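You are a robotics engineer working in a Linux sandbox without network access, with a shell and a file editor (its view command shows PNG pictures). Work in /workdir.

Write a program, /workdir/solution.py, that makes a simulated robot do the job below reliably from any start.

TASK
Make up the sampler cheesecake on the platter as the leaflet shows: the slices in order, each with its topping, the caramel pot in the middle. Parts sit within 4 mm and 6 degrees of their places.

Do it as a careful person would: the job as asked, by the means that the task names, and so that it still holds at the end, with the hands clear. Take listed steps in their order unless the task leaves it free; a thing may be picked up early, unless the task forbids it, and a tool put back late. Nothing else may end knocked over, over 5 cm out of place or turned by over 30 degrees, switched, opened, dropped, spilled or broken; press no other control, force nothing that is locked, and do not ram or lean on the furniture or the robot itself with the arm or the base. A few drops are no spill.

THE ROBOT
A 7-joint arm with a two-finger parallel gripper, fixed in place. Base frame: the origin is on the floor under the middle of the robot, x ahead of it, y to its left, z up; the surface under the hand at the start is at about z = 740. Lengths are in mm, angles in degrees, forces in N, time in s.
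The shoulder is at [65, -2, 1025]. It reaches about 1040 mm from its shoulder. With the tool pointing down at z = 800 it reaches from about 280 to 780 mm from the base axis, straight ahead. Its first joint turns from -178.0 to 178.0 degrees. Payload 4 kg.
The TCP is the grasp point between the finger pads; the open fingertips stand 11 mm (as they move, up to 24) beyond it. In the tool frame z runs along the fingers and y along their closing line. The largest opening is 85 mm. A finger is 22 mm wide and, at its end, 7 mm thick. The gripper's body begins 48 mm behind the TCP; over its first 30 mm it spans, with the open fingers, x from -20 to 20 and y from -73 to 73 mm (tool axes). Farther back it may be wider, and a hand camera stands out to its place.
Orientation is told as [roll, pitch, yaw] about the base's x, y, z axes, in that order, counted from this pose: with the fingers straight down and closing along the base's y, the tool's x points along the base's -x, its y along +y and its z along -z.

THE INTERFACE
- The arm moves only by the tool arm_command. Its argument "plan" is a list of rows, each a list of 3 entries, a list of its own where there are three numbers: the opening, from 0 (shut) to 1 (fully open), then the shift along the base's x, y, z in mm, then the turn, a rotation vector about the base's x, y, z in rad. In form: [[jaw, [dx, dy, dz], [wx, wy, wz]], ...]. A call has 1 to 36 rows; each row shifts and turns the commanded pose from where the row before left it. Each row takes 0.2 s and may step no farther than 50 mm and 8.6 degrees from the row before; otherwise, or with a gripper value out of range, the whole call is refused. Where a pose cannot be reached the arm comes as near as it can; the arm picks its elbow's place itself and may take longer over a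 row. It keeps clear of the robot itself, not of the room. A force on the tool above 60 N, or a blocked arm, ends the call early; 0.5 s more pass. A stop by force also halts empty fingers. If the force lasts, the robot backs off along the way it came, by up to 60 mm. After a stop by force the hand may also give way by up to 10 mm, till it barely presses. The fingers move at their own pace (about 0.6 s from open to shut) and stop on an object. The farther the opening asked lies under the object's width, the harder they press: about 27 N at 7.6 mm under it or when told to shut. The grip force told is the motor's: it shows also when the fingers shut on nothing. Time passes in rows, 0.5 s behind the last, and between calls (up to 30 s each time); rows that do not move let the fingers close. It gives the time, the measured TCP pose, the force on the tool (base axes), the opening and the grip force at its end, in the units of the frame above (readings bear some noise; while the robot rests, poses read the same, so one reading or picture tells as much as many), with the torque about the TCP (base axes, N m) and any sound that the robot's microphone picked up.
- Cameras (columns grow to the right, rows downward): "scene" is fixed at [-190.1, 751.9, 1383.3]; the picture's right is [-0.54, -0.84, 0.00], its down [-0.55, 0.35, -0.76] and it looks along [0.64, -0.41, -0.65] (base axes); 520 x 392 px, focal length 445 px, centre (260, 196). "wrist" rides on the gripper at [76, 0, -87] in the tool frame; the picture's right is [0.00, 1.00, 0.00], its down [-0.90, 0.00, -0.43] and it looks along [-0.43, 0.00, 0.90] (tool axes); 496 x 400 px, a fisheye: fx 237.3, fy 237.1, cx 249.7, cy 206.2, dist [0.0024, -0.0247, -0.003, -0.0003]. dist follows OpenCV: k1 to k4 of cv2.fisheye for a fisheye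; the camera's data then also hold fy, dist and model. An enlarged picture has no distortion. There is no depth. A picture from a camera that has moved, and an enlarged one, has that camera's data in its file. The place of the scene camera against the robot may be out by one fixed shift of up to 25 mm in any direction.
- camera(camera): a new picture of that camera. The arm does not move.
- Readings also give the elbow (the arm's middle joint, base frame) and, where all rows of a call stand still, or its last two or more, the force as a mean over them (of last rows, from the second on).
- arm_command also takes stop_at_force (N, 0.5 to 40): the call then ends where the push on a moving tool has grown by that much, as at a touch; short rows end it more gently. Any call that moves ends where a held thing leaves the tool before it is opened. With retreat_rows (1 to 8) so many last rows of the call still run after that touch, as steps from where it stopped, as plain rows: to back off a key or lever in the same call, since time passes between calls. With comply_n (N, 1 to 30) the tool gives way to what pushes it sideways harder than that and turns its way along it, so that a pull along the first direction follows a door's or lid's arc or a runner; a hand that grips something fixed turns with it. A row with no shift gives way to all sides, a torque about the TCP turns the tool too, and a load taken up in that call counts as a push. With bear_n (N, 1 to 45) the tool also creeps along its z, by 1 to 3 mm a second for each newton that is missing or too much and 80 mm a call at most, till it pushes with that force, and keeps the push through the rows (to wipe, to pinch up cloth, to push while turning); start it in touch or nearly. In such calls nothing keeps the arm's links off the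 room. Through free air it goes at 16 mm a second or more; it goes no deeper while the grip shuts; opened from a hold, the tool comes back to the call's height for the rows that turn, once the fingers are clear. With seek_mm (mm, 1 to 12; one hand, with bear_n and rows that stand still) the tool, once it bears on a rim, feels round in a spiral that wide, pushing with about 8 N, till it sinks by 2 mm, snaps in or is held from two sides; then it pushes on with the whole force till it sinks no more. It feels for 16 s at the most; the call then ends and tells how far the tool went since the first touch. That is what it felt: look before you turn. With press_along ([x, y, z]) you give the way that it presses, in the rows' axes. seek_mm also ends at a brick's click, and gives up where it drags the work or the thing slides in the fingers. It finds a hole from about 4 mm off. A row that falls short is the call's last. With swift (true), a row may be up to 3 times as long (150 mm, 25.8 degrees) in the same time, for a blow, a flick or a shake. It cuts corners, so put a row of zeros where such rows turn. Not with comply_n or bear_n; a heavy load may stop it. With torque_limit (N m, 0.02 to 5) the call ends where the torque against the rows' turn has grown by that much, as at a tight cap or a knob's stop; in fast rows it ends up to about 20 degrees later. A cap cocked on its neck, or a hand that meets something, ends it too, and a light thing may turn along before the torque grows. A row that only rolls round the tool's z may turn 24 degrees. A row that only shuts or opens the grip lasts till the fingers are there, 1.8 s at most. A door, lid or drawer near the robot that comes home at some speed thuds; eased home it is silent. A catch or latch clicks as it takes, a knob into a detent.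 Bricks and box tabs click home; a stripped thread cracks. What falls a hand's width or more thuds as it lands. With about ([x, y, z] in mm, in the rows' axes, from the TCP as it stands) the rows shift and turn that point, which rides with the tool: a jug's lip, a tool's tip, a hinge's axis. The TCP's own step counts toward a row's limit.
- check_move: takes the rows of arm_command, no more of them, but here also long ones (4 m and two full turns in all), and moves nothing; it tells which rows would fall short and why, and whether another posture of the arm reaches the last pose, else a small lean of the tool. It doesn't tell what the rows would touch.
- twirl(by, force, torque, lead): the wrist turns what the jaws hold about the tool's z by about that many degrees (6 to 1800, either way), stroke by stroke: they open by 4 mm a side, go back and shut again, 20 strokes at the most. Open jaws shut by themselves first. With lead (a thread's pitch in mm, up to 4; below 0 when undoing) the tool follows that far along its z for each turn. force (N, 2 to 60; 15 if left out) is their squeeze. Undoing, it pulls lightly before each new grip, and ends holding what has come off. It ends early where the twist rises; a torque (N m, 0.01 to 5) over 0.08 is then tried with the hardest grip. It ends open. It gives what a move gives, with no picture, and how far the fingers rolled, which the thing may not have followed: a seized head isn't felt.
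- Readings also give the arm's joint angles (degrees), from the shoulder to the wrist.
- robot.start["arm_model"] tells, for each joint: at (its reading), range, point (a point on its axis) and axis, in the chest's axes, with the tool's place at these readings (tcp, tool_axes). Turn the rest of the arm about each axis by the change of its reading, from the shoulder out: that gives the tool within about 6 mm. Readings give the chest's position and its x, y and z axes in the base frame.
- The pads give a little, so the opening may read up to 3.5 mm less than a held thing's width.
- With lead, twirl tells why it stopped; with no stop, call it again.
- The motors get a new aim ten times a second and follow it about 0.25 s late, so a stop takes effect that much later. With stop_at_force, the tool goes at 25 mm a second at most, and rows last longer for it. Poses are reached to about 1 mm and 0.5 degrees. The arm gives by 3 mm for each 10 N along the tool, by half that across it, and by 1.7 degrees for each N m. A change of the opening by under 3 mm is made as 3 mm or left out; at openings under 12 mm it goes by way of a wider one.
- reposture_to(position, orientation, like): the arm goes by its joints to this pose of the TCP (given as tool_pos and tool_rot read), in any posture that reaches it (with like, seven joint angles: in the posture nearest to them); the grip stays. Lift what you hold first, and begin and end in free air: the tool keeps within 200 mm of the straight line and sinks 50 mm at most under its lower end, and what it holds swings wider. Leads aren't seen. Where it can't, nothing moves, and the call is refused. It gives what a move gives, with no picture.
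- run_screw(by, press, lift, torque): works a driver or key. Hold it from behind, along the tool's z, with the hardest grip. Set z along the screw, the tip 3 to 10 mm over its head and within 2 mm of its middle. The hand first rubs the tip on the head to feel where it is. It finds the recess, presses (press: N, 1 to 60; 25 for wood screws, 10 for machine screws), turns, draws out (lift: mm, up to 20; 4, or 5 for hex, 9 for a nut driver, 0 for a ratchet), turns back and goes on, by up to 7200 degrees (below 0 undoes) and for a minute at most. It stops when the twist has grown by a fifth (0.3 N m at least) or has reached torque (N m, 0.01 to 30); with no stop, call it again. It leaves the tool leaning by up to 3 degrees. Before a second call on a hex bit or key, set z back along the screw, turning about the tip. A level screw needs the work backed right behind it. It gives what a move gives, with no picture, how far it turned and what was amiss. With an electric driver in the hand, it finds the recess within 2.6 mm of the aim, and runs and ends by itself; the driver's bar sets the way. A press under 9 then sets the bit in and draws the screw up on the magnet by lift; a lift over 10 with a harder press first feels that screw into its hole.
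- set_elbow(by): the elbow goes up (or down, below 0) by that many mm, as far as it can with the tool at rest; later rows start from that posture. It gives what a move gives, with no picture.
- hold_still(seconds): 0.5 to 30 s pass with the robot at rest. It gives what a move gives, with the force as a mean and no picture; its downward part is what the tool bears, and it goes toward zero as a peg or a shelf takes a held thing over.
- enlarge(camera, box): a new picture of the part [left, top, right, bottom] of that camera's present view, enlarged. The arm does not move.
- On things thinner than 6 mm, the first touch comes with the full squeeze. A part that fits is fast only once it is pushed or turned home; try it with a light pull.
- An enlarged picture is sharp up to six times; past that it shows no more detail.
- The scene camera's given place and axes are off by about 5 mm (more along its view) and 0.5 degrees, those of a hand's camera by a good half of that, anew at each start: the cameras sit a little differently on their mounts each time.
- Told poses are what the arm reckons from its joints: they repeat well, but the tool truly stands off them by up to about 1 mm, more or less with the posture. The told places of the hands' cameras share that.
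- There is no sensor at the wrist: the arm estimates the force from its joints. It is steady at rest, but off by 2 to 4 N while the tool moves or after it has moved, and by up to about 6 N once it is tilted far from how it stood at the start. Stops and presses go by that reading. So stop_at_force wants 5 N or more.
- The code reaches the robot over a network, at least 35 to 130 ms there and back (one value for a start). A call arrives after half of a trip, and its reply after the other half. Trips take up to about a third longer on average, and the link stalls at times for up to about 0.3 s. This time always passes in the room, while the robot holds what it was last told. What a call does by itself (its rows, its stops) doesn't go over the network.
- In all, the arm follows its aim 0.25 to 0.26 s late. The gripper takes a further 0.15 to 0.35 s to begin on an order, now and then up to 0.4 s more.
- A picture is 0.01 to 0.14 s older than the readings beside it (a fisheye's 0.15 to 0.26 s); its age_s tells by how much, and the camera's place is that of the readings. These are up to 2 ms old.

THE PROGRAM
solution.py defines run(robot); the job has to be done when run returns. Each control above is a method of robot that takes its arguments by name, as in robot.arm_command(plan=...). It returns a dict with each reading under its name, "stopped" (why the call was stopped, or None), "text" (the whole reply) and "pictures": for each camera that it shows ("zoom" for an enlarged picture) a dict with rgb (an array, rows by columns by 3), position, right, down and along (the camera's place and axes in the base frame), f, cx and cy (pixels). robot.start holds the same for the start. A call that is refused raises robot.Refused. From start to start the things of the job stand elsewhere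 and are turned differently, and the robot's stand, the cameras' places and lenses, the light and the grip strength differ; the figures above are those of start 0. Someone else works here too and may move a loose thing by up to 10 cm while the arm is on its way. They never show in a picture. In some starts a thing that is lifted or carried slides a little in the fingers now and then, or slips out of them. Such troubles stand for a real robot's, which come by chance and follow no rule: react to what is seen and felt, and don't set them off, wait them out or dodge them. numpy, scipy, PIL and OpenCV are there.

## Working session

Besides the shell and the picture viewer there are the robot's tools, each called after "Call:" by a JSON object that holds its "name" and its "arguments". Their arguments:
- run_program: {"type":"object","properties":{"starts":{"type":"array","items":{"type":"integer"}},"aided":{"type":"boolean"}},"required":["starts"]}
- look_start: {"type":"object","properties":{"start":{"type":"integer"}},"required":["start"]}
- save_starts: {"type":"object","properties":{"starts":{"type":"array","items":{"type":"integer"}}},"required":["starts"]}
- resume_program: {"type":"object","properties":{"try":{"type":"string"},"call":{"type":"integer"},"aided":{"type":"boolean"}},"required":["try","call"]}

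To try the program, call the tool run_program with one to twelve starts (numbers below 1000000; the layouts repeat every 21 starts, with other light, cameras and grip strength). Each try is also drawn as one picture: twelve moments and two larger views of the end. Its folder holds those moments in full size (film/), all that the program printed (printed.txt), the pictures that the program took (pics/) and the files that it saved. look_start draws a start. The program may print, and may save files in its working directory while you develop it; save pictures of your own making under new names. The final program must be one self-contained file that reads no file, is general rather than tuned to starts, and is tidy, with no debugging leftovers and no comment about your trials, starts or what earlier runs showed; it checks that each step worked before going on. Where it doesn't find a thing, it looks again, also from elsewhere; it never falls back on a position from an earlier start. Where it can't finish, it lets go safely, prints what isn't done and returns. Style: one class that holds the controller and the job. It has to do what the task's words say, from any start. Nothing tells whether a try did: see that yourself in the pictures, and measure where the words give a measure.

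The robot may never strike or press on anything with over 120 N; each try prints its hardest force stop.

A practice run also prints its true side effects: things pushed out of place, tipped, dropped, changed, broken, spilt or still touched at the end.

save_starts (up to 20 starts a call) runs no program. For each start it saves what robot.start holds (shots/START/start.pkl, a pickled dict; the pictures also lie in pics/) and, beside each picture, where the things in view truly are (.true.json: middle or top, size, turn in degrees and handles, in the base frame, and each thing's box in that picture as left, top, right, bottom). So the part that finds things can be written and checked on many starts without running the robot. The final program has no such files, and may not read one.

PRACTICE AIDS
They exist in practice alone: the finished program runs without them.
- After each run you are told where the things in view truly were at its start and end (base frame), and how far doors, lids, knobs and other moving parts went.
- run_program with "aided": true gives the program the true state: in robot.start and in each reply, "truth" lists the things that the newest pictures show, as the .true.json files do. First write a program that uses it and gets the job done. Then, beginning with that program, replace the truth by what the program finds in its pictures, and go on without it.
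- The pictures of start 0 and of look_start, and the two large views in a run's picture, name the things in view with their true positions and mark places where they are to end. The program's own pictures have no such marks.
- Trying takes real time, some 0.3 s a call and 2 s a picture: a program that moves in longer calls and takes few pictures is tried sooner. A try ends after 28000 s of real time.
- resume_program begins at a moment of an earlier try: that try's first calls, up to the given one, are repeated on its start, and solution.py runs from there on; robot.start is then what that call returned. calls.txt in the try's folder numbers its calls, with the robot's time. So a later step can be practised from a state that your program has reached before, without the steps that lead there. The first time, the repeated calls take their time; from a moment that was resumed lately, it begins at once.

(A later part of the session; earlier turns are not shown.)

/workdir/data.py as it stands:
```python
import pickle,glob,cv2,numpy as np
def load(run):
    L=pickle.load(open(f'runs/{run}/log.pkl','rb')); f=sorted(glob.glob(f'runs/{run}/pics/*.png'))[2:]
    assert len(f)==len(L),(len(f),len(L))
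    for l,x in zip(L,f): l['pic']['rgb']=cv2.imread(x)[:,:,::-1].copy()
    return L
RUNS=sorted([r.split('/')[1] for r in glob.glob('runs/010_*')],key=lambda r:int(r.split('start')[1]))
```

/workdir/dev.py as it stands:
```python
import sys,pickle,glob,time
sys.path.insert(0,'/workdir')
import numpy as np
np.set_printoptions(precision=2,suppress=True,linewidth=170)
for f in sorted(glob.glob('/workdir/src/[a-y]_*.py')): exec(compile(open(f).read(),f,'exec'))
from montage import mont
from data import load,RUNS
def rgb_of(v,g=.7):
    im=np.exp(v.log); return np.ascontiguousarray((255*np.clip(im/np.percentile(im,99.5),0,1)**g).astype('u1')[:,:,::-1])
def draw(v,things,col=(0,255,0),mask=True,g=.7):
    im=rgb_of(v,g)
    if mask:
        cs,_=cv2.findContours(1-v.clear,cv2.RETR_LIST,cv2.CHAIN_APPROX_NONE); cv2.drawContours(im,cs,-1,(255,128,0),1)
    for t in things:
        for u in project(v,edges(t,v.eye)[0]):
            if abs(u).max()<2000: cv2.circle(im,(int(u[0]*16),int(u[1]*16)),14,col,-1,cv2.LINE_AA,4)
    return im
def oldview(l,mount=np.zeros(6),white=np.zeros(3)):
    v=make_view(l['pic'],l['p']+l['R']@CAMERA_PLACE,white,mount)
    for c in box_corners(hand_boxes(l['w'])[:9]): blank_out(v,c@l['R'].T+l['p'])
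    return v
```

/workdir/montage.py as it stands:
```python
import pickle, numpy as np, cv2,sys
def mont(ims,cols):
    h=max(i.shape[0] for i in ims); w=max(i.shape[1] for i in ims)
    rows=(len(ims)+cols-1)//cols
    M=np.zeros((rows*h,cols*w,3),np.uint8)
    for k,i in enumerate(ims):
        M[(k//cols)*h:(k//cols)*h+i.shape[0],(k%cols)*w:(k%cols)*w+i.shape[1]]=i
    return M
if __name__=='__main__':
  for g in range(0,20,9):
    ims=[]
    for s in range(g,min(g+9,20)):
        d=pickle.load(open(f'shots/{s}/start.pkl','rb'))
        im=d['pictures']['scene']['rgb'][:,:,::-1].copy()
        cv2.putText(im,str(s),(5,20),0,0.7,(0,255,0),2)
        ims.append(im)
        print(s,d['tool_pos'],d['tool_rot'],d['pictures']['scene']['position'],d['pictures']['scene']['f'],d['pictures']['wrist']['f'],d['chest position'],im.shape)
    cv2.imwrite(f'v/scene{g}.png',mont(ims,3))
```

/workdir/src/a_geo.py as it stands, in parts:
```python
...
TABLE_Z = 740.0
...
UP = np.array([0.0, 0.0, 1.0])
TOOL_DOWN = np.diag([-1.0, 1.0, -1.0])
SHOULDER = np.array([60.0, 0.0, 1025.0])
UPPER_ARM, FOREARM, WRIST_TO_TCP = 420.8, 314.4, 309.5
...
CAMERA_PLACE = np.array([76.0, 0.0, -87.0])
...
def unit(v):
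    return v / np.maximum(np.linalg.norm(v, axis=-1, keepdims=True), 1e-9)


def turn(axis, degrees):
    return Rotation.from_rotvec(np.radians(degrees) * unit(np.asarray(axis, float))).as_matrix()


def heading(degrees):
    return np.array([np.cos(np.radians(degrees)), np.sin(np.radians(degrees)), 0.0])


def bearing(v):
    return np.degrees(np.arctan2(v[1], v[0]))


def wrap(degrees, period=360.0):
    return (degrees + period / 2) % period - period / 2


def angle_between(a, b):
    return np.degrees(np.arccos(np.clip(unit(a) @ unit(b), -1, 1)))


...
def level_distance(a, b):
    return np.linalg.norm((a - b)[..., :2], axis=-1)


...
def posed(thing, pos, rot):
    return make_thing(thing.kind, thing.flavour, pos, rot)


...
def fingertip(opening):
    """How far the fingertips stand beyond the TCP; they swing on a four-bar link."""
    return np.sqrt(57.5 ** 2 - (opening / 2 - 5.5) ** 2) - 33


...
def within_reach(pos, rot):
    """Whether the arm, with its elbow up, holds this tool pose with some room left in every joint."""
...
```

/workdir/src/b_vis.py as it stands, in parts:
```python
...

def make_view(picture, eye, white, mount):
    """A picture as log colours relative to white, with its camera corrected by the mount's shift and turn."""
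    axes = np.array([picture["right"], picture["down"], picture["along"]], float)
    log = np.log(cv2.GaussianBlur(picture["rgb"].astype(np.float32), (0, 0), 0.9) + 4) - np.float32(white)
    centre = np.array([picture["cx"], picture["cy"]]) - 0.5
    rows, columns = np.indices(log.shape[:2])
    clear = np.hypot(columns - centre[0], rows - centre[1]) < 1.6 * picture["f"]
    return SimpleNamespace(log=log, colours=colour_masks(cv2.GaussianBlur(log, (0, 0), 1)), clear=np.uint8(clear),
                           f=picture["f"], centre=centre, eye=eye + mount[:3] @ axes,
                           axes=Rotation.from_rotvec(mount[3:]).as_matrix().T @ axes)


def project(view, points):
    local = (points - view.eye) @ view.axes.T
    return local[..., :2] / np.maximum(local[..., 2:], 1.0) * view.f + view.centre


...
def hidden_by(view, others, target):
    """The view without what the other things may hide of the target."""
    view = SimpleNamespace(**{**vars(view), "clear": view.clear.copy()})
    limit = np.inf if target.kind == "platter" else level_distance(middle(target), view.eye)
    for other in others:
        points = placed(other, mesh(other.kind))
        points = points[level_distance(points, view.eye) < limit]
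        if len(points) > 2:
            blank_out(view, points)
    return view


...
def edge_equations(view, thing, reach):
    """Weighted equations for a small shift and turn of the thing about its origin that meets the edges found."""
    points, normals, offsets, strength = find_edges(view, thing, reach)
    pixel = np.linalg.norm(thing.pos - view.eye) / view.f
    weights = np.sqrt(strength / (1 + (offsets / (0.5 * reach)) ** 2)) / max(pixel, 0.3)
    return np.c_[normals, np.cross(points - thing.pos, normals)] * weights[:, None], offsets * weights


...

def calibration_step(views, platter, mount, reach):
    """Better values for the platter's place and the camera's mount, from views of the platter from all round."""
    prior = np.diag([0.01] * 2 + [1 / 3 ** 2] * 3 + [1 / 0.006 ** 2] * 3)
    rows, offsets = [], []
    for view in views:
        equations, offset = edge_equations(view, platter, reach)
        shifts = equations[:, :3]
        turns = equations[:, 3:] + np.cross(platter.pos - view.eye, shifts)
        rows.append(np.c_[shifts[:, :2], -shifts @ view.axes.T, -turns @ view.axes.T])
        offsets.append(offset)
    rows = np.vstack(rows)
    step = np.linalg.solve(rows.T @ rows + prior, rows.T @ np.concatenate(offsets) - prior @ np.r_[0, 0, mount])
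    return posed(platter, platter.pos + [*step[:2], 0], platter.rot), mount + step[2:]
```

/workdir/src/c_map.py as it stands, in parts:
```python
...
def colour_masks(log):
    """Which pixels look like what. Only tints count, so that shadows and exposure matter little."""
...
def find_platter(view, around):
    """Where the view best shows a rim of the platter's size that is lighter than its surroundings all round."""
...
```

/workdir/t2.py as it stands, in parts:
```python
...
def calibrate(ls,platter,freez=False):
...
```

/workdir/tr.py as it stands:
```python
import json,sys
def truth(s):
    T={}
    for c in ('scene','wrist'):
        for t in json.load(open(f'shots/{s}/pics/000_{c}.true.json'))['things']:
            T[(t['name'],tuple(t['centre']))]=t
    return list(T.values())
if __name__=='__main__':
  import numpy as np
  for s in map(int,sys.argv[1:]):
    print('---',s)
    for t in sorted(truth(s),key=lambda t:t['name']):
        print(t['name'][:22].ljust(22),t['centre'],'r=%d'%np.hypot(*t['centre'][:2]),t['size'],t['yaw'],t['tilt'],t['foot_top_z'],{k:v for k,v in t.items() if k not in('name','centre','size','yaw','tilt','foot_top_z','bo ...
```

```bash
cd /workdir && cat > probe_tail.py <<'EOF'

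import pickle
np.set_printoptions(precision=2,suppress=True,linewidth=170)
class P:
    def __init__(s,robot): s.robot=robot; s.read(robot.start); s.jaw=1.; s.log=[]
    def read(s,r):
        s.r=r; s.p=np.array(r['tool_pos']); s.R=Rotation.from_euler('xyz',r['tool_rot'],degrees=True).as_matrix()@TOOL_DOWN
    def go(s,p,R,step=40,still=2):
        d=p-s.p; w=Rotation.from_matrix(R@s.R.T).as_rotvec(); n=int(max(1,np.ceil(np.linalg.norm(d)/step),np.ceil(np.degrees(np.linalg.norm(w))/8)))
        s.read(s.robot.arm_command(plan=[[s.jaw,list(d/n),list(w/n)]]*n+[[s.jaw,[0,0,0],[0,0,0]]]*still))
        return np.r_[s.p-p,np.degrees(Rotation.from_matrix(s.R@R.T).as_rotvec())]
    def jaws(s,w):
        s.jaw=w/85; s.read(s.robot.arm_command(plan=[[s.jaw,[0,0,0],[0,0,0]]]*2)); return (w,s.r['width'],s.r['grip_force'])
def run(robot):
    s=P(robot)
    T=robot.start['truth']
    pl=np.array([t for t in T if 'platter' in t['name']][0]['centre']); az=bearing(pl-SHOULDER)
    R=turn(UP,az+180)@TOOL_DOWN
    s.go(s.p*[1,1,0]+[0,0,1100],s.R)
    s.read(robot.reposture_to(position=[*map(float,pl[:2]),900.],orientation=[0,0,float(wrap(az+180))],like=[az,0,0,90,0,60,0]))
    rng=np.random.default_rng(0); out=[]
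    for k in range(150):
        r=rng.uniform(280,900); a=az+rng.uniform(-20,20); psi=rng.uniform(20,340); L=rng.uniform(0,62); d=rng.uniform(0,360)
        p=np.array([60,0,rng.uniform(750,850)])+r*heading(a); Rr=turn(UP,a)@turn(np.cross(heading(d),UP),L)@turn(UP,psi)@TOOL_DOWN
        n=10; pp,RR=s.p,s.R; rows=[]
        for i in range(1,n+1):
            f=i/n; aa=az+f*(a-az); q=s.p+f*(p-s.p); Q=turn(UP,aa)@turn(np.cross(heading(d),UP),L*f)@turn(UP,180+f*(psi-180))@TOOL_DOWN
            rows.append([1.,list(q-pp),list(Rotation.from_matrix(Q@RR.T).as_rotvec())]); pp,RR=q,Q
        c=robot.check_move(plan=rows)
        if k==0: print({a:b for a,b in c.items() if a!='truth'})
        out.append((r,psi,L,d,p,Rr,within_reach(p,Rr),c['text']))
    pickle.dump(out,open('reach.pkl','wb'))
    T={t['name']:t for t in T+s.r.get('truth',[]) if t['name'] in('truffle','strawberry','blackberry','meringue') and t['tilt']<3 and np.hypot(*t['centre'][:2])<800}
    for n,t in T.items():
        X=np.array(t['centre']); base=X[2]-t['size'][2]/2; a=bearing(X-SHOULDER); R=turn(UP,a+180)@TOOL_DOWN
        s.jaw=35/85; p=np.array([X[0],X[1],base+6+fingertip(21)])
        s.go(p+[0,0,70],R); s.go(p,R,15); s.go(p,R)
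        o=[]
        for w in (22,21,20.5,20,19.5,19,18,17):
            o.append(s.jaws(w)); s.jaws(29)
        print(n,t['size'],o); s.go(p+[0,0,70],R)
EOF
cat src/a_geo.py probe_tail.py > solution.py
```

```text
(no output)
```

Call:
{"name": "run_program", "arguments": {"starts": [0], "aided": true}}

```text
start 0: the program ran to its end; ended at 130 s after 232 calls; force stops 0; side effects: none; picture: runs/013_start0/film.png
truly, at the start (base frame, mm): ribbed platter middle [464.0, 384.0, 748.0], turned -41.0 degrees; strawberry cheesecake slice middle [302.0, 449.0, 771.0], turned -116.0 degrees; lemon cheesecake slice middle [112.0, 502.0, 771.0], turned -170.0 degrees; chocolate cheesecake slice middle [324.0, 719.0, 771.0], turned 163.0 degrees; blackberry cheesecake slice middle [169.0, 613.0, 761.0], turned 102.0 degrees; strawberry cheesecake slice middle [285.0, 611.0, 771.0], turned 135.0 degrees; lemon cheesecake slice middle [413.0, 607.0, 771.0], turned 135.0 degrees; chocolate cheesecake slice middle [157.0, 414.0, 767.0], turned 125.0 degrees; blackberry cheesecake slice middle [214.0, 536.0, 771.0], turned -77.0 degrees; meringue middle [735.0, 299.0, 763.0], turned -55.0 degrees; truffle middle [428.0, 238.0, 750.0], turned -153.0 degrees; strawberry middle [716.0, 125.0, 753.0], turned -39.0 degrees; truffle middle [598.0, 303.0, 761.0], turned -102.0 degrees; blackberry middle [649.0, 338.0, 761.0], turned 79.0 degrees; caramel pot middle [704.0, 242.0, 775.0], turned 55.0 degrees; slice board middle [286.0, 548.0, 745.0], turned -45.0 degrees
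truly, at the end (base frame, mm): ribbed platter middle [464.0, 384.0, 748.0], turned -41.0 degrees; strawberry cheesecake slice middle [302.0, 449.0, 771.0], turned -116.0 degrees; lemon cheesecake slice middle [112.0, 502.0, 771.0], turned -170.0 degrees; chocolate cheesecake slice middle [324.0, 719.0, 771.0], turned 163.0 degrees; blackberry cheesecake slice middle [169.0, 613.0, 761.0], turned 102.0 degrees; strawberry cheesecake slice middle [285.0, 611.0, 771.0], turned 135.0 degrees; lemon cheesecake slice middle [413.0, 607.0, 771.0], turned 135.0 degrees; chocolate cheesecake slice middle [157.0, 414.0, 767.0], turned 125.0 degrees; blackberry cheesecake slice middle [214.0, 536.0, 771.0], turned -77.0 degrees; strawberry middle [666.0, 72.0, 753.0], turned -161.0 degrees; meringue middle [735.0, 299.0, 763.0], turned -55.0 degrees; truffle middle [428.0, 238.0, 750.0], turned -153.0 degrees; blackberry middle [540.0, 156.0, 761.0], turned 118.0 degrees; strawberry middle [715.0, 125.0, 753.0], turned -38.0 degrees; meringue middle [611.0, 45.0, 753.0], turned -42.0 degrees; truffle middle [598.0, 302.0, 761.0], turned -102.0 degrees
{'stopped': None, 'text': 'every row is in reach', 'every row is in reach': '', 'pictures': {}}
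meringue [20.0, 20.0, 26.0] [(22, 22.2, 0.1), (21, 21.1, 0.0), (20.5, 20.3, 0.1), (20, 20.3, 0.0), (19.5, 19.9, 1.9), (19, 19.9, 3.1), (18, 19.9, 4.8), (17, 19.9, 7.5)]
strawberry [21.0, 21.0, 27.0] [(22, 22.2, 0.1), (21, 21.1, 0.1), (20.5, 20.7, 1.0), (20, 20.7, 2.3), (19.5, 20.7, 2.4), (19, 20.7, 4.5), (18, 20.3, 7.4), (17, 20.3, 9.8)]
truffle [21.0, 21.0, 21.0] [(22, 21.4, 0.0), (21, 20.7, 0.1), (20.5, 20.7, 0.0), (20, 20.7, 1.4), (19.5, 20.7, 2.5), (19, 20.7, 4.7), (18, 20.7, 5.2), (17, 20.3, 10.0)]
blackberry [21.0, 21.0, 23.0] [(22, 21.4, 0.0), (21, 20.7, 0.1), (20.5, 20.7, 0.1), (20, 20.3, 1.4), (19.5, 20.3, 1.6), (19, 19.9, 2.4), (18, 19.9, 4.2), (17, 19.5, 6.9)]
```

```bash
cd /workdir && cat > t10.py <<'EOF'
from dev import *
O=pickle.load(open('runs/013_start0/reach.pkl','rb'))
import collections
print(collections.Counter((bool(o[6]),o[7].startswith('every')) for o in O))
for r,psi,L,d,p,R,w,t in O:
    if bool(w)!=t.startswith('every'):
        x,_,z=R.T; arm=p-WRIST_TO_TCP*z-SHOULDER; span=np.linalg.norm(arm); side=unit(np.cross(arm,UP))
        bend=np.degrees(np.arccos(np.clip((FOREARM**2+span**2-UPPER_ARM**2)/(2*FOREARM*span),-1,1))); fo=turn(side,-bend)@unit(arm); fl=np.cross(z,fo)
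        print(int(w),'r%.0f psi%.0f L%.0f d%.0f span%.0f out%.0f flex%.0f side%.0f roll%.0f'%(r,psi,L,d,span,np.hypot(*arm[:2]),angle_between(fo,z),angle_between(fl,side),angle_between(np.cross(fl,z),x)),t[:110] if w else '')
print([o[7] for o in O if not o[7].startswith('every')][:2])
EOF
python3 t10.py | cut -c1-400 | head -60
```

```text
Counter({(True, True): 73, (False, False): 52, (False, True): 25})
0 r466 psi29 L8 d241 span496 out487 flex48 side9 roll161 
0 r332 psi272 L15 d316 span283 out281 flex12 side98 roll17 
0 r537 psi248 L58 d41 span384 out382 flex54 side105 roll167 
0 r855 psi25 L54 d353 span609 out609 flex8 side111 roll94 
0 r750 psi317 L4 d303 span739 out738 flex91 side3 roll136 
0 r493 psi329 L35 d93 span533 out533 flex59 side38 roll166 
0 r826 psi234 L59 d333 span601 out600 flex33 side103 roll47 
0 r605 psi334 L35 d2 span429 out425 flex5 side159 roll46 
0 r390 psi40 L45 d32 span234 out234 flex52 side129 roll23 
0 r610 psi339 L22 d62 span567 out564 flex45 side30 roll170 
0 r398 psi201 L30 d324 span289 out289 flex29 side122 roll120 
0 r724 psi216 L5 d89 span730 out724 flex89 side5 roll38 
0 r424 psi226 L45 d30 span259 out258 flex50 side131 roll155 
0 r799 psi241 L57 d296 span728 out723 flex75 side59 roll25 
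0 r861 psi73 L54 d322 span686 out680 flex42 side71 roll170 
0 r403 psi272 L38 d69 span379 out379 flex41 side68 roll177 
0 r545 psi46 L54 d339 span331 out324 flex57 side144 roll65 
0 r332 psi317 L29 d322 span235 out231 flex29 side117 roll4 
0 r516 psi114 L26 d346 span389 out385 flex8 side92 roll161 
0 r373 psi256 L53 d321 span243 out240 flex58 side110 roll84 
0 r301 psi282 L8 d305 span285 out280 flex11 side37 roll58 
0 r499 psi318 L15 d97 span519 out516 flex49 side19 roll160 
0 r552 psi295 L38 d70 span520 out518 flex53 side51 roll172 
0 r392 psi337 L1 d134 span402 out396 flex30 side1 roll159 
0 r843 psi179 L52 d1 span598 out598 flex6 side166 roll164 
['would fall short: row 9, 10 (row 9: joint 4 at its end (1 is at the shoulder); short by 25.0 mm and 4.0 degrees; no clear posture reaches the last pose from here; it does with the tool turned by [24.0, -18.0, 6.0] degrees about the base axes)', 'would fall short: row 8, 9, 10 (row 8: joint 4, 6 at its end (1 is at the shoulder); short by 17.0 mm and 19.0 degrees; no clear posture reaches the las
```

```bash
cd /workdir && python3 - <<'EOF'
import re
p='src/b_vis.py'; s=open(p).read()
a=s.index('def make_view'); b=s.index('def project')
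s=s[:a]+'''def make_view(picture, eye, white):
    """A picture as log colours relative to white, with its camera and a mask of the pixels that can be used."""
    log = np.log(cv2.GaussianBlur(picture["rgb"].astype(np.float32), (0, 0), 0.9) + 4) - np.float32(white)
    centre = np.array([picture["cx"], picture["cy"]]) - 0.5
    rows, columns = np.indices(log.shape[:2])
    clear = np.hypot(columns - centre[0], rows - centre[1]) < 1.6 * picture["f"]
    return SimpleNamespace(log=log, colours=colour_masks(cv2.GaussianBlur(log, (0, 0), 1)), clear=np.uint8(clear),
                           f=picture["f"], centre=centre, eye=np.array(eye, float),
                           axes=np.array([picture["right"], picture["down"], picture["along"]], float))


def changed(record, **values):
    return SimpleNamespace(**{**vars(record), **values})


def mounted(view, mount):
    """The view with its camera corrected by the shift and turn of its mount."""
    return changed(view, eye=view.eye + mount[:3] @ view.axes,
                   axes=Rotation.from_rotvec(mount[3:]).as_matrix().T @ view.axes)


'''+s[b:]
s=s.replace('view = SimpleNamespace(**{**vars(view), "clear": view.clear.copy()})','view = changed(view, clear=view.clear.copy())')
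a=s.index('def calibration_step')
s=s[:a]+'''def calibrate(views, platter):
    """The platter's place and the camera's mount that best suit views of the platter from all round."""
    prior, mount = np.diag([0.01] * 2 + [1 / 3 ** 2] * 3 + [1 / 0.006 ** 2] * 3), np.zeros(6)
    for reach in (7, 5, 3, 2, 1.5, 1, 1):
        rows, offsets = [], []
        for view in [mounted(view, mount) for view in views]:
            equations, offset = edge_equations(view, platter, reach)
            shifts = equations[:, :3]
            turns = equations[:, 3:] + np.cross(platter.pos - view.eye, shifts)
            rows.append(np.c_[shifts[:, :2], -shifts @ view.axes.T, -turns @ view.axes.T])
            offsets.append(offset)
        rows = np.vstack(rows)
        step = np.linalg.solve(rows.T @ rows + prior, rows.T @ np.concatenate(offsets) - prior @ np.r_[0, 0, mount])
        platter, mount = posed(platter, platter.pos + [*step[:2], 0], platter.rot), mount + step[2:]
    return platter, mount
'''
open(p,'w').write(s)
p='dev.py'; s=open(p).read()
s=s.replace("v=make_view(l['pic'],l['p']+l['R']@CAMERA_PLACE,white,mount)","v=mounted(make_view(l['pic'],l['p']+l['R']@CAMERA_PLACE,white),mount)")
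open(p,'w').write(s)
EOF
cat > t11.py <<'EOF'
from dev import *
from tr import truth
o=[]
for s in range(40):
    st=pickle.load(open(f'shots/{s}/start.pkl','rb')); pic=st['pictures']['scene']
    v=make_view(pic,pic['position'],np.zeros(3)); around=v.eye+v.axes[2]*(TABLE_Z-v.eye[2])/v.axes[2][2]
    p=find_platter(v,around); t=[t for t in truth(s) if 'platter' in t['name']][0]; c=np.array(t['centre'])
    tp=np.array(st['tool_pos'])
    o.append('%d:%.0f r%.0f az%.0f/%.0f r0 %.0f z%.0f'%(s,level_distance(p.pos,c),level_distance(c,SHOULDER),bearing(c-SHOULDER),bearing(tp-SHOULDER),level_distance(tp,SHOULDER),tp[2]))
print(' | '.join(o)); print({k:v for k,v in st['pictures']['wrist'].items() if k!='rgb'}, st.keys())
EOF
python3 t11.py | cut -c1-2500
```

```text
0:18 r557 az44/68 r0 437 z992 | 1:16 r578 az39/47 r0 411 z1011 | 2:18 r566 az34/13 r0 421 z1089 | 3:33 r521 az-12/-6 r0 422 z1034 | 4:6 r446 az43/-7 r0 404 z1049 | 5:17 r690 az36/-3 r0 474 z1002 | 6:23 r658 az40/39 r0 495 z1061 | 7:14 r534 az39/56 r0 446 z980 | 8:31 r615 az44/75 r0 424 z1006 | 9:8 r569 az45/22 r0 384 z999 | 10:13 r575 az32/38 r0 426 z1057 | 11:15 r624 az41/-0 r0 382 z1074 | 12:14 r641 az39/25 r0 455 z984 | 13:9 r612 az44/59 r0 410 z1080 | 14:7 r579 az43/-6 r0 494 z1006 | 15:29 r645 az49/69 r0 435 z1075 | 16:30 r516 az39/75 r0 468 z1007 | 17:12 r552 az34/4 r0 483 z987 | 18:14 r534 az35/31 r0 492 z1019 | 19:17 r572 az33/76 r0 442 z1043 | 20:26 r524 az33/-6 r0 495 z992 | 21:25 r557 az44/57 r0 424 z1010 | 22:35 r578 az39/72 r0 438 z1037 | 23:10 r566 az34/47 r0 400 z1053 | 24:14 r521 az-12/-20 r0 470 z1025 | 25:2 r446 az43/4 r0 486 z992 | 26:22 r690 az36/32 r0 398 z1076 | 27:8 r658 az40/35 r0 438 z1089 | 28:3 r534 az39/63 r0 429 z1088 | 29:16 r615 az44/70 r0 436 z1032 | 30:17 r569 az45/90 r0 452 z1068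 | 31:20 r575 az32/37 r0 494 z1022 | 32:21 r624 az41/47 r0 417 z1022 | 33:20 r641 az39/58 r0 439 z992 | 34:15 r612 az44/78 r0 444 z1060 | 35:20 r579 az43/72 r0 437 z1036 | 36:12 r645 az49/2 r0 484 z987 | 37:12 r516 az39/74 r0 475 z989 | 38:2 r552 az34/72 r0 438 z984 | 39:16 r534 az35/3 r0 380 z1059
{'position': array([ 362.2,   21.3, 1146.7]), 'right': array([ 0.,  1., -0.]), 'down': array([ 0.9 , -0.  ,  0.43]), 'along': array([ 0.43, -0.  , -0.9 ]), 'f': 237.3, 'cx': 249.7, 'cy': 206.2, 'fy': 237.1, 'dist': array([ 0.  , -0.02, -0.  , -0.  ]), 'model': 'fisheye', 'age_s': 0.17} dict_keys(['stopped', 'text', 'time', 'tool_pos', 'tool_rot', 'contact_force', 'ft_torque', 'width', 'grip_force', 'joint angles', 'elbow', 'chest position', 'chest axes', 'pictures', 'arm_model'])
```

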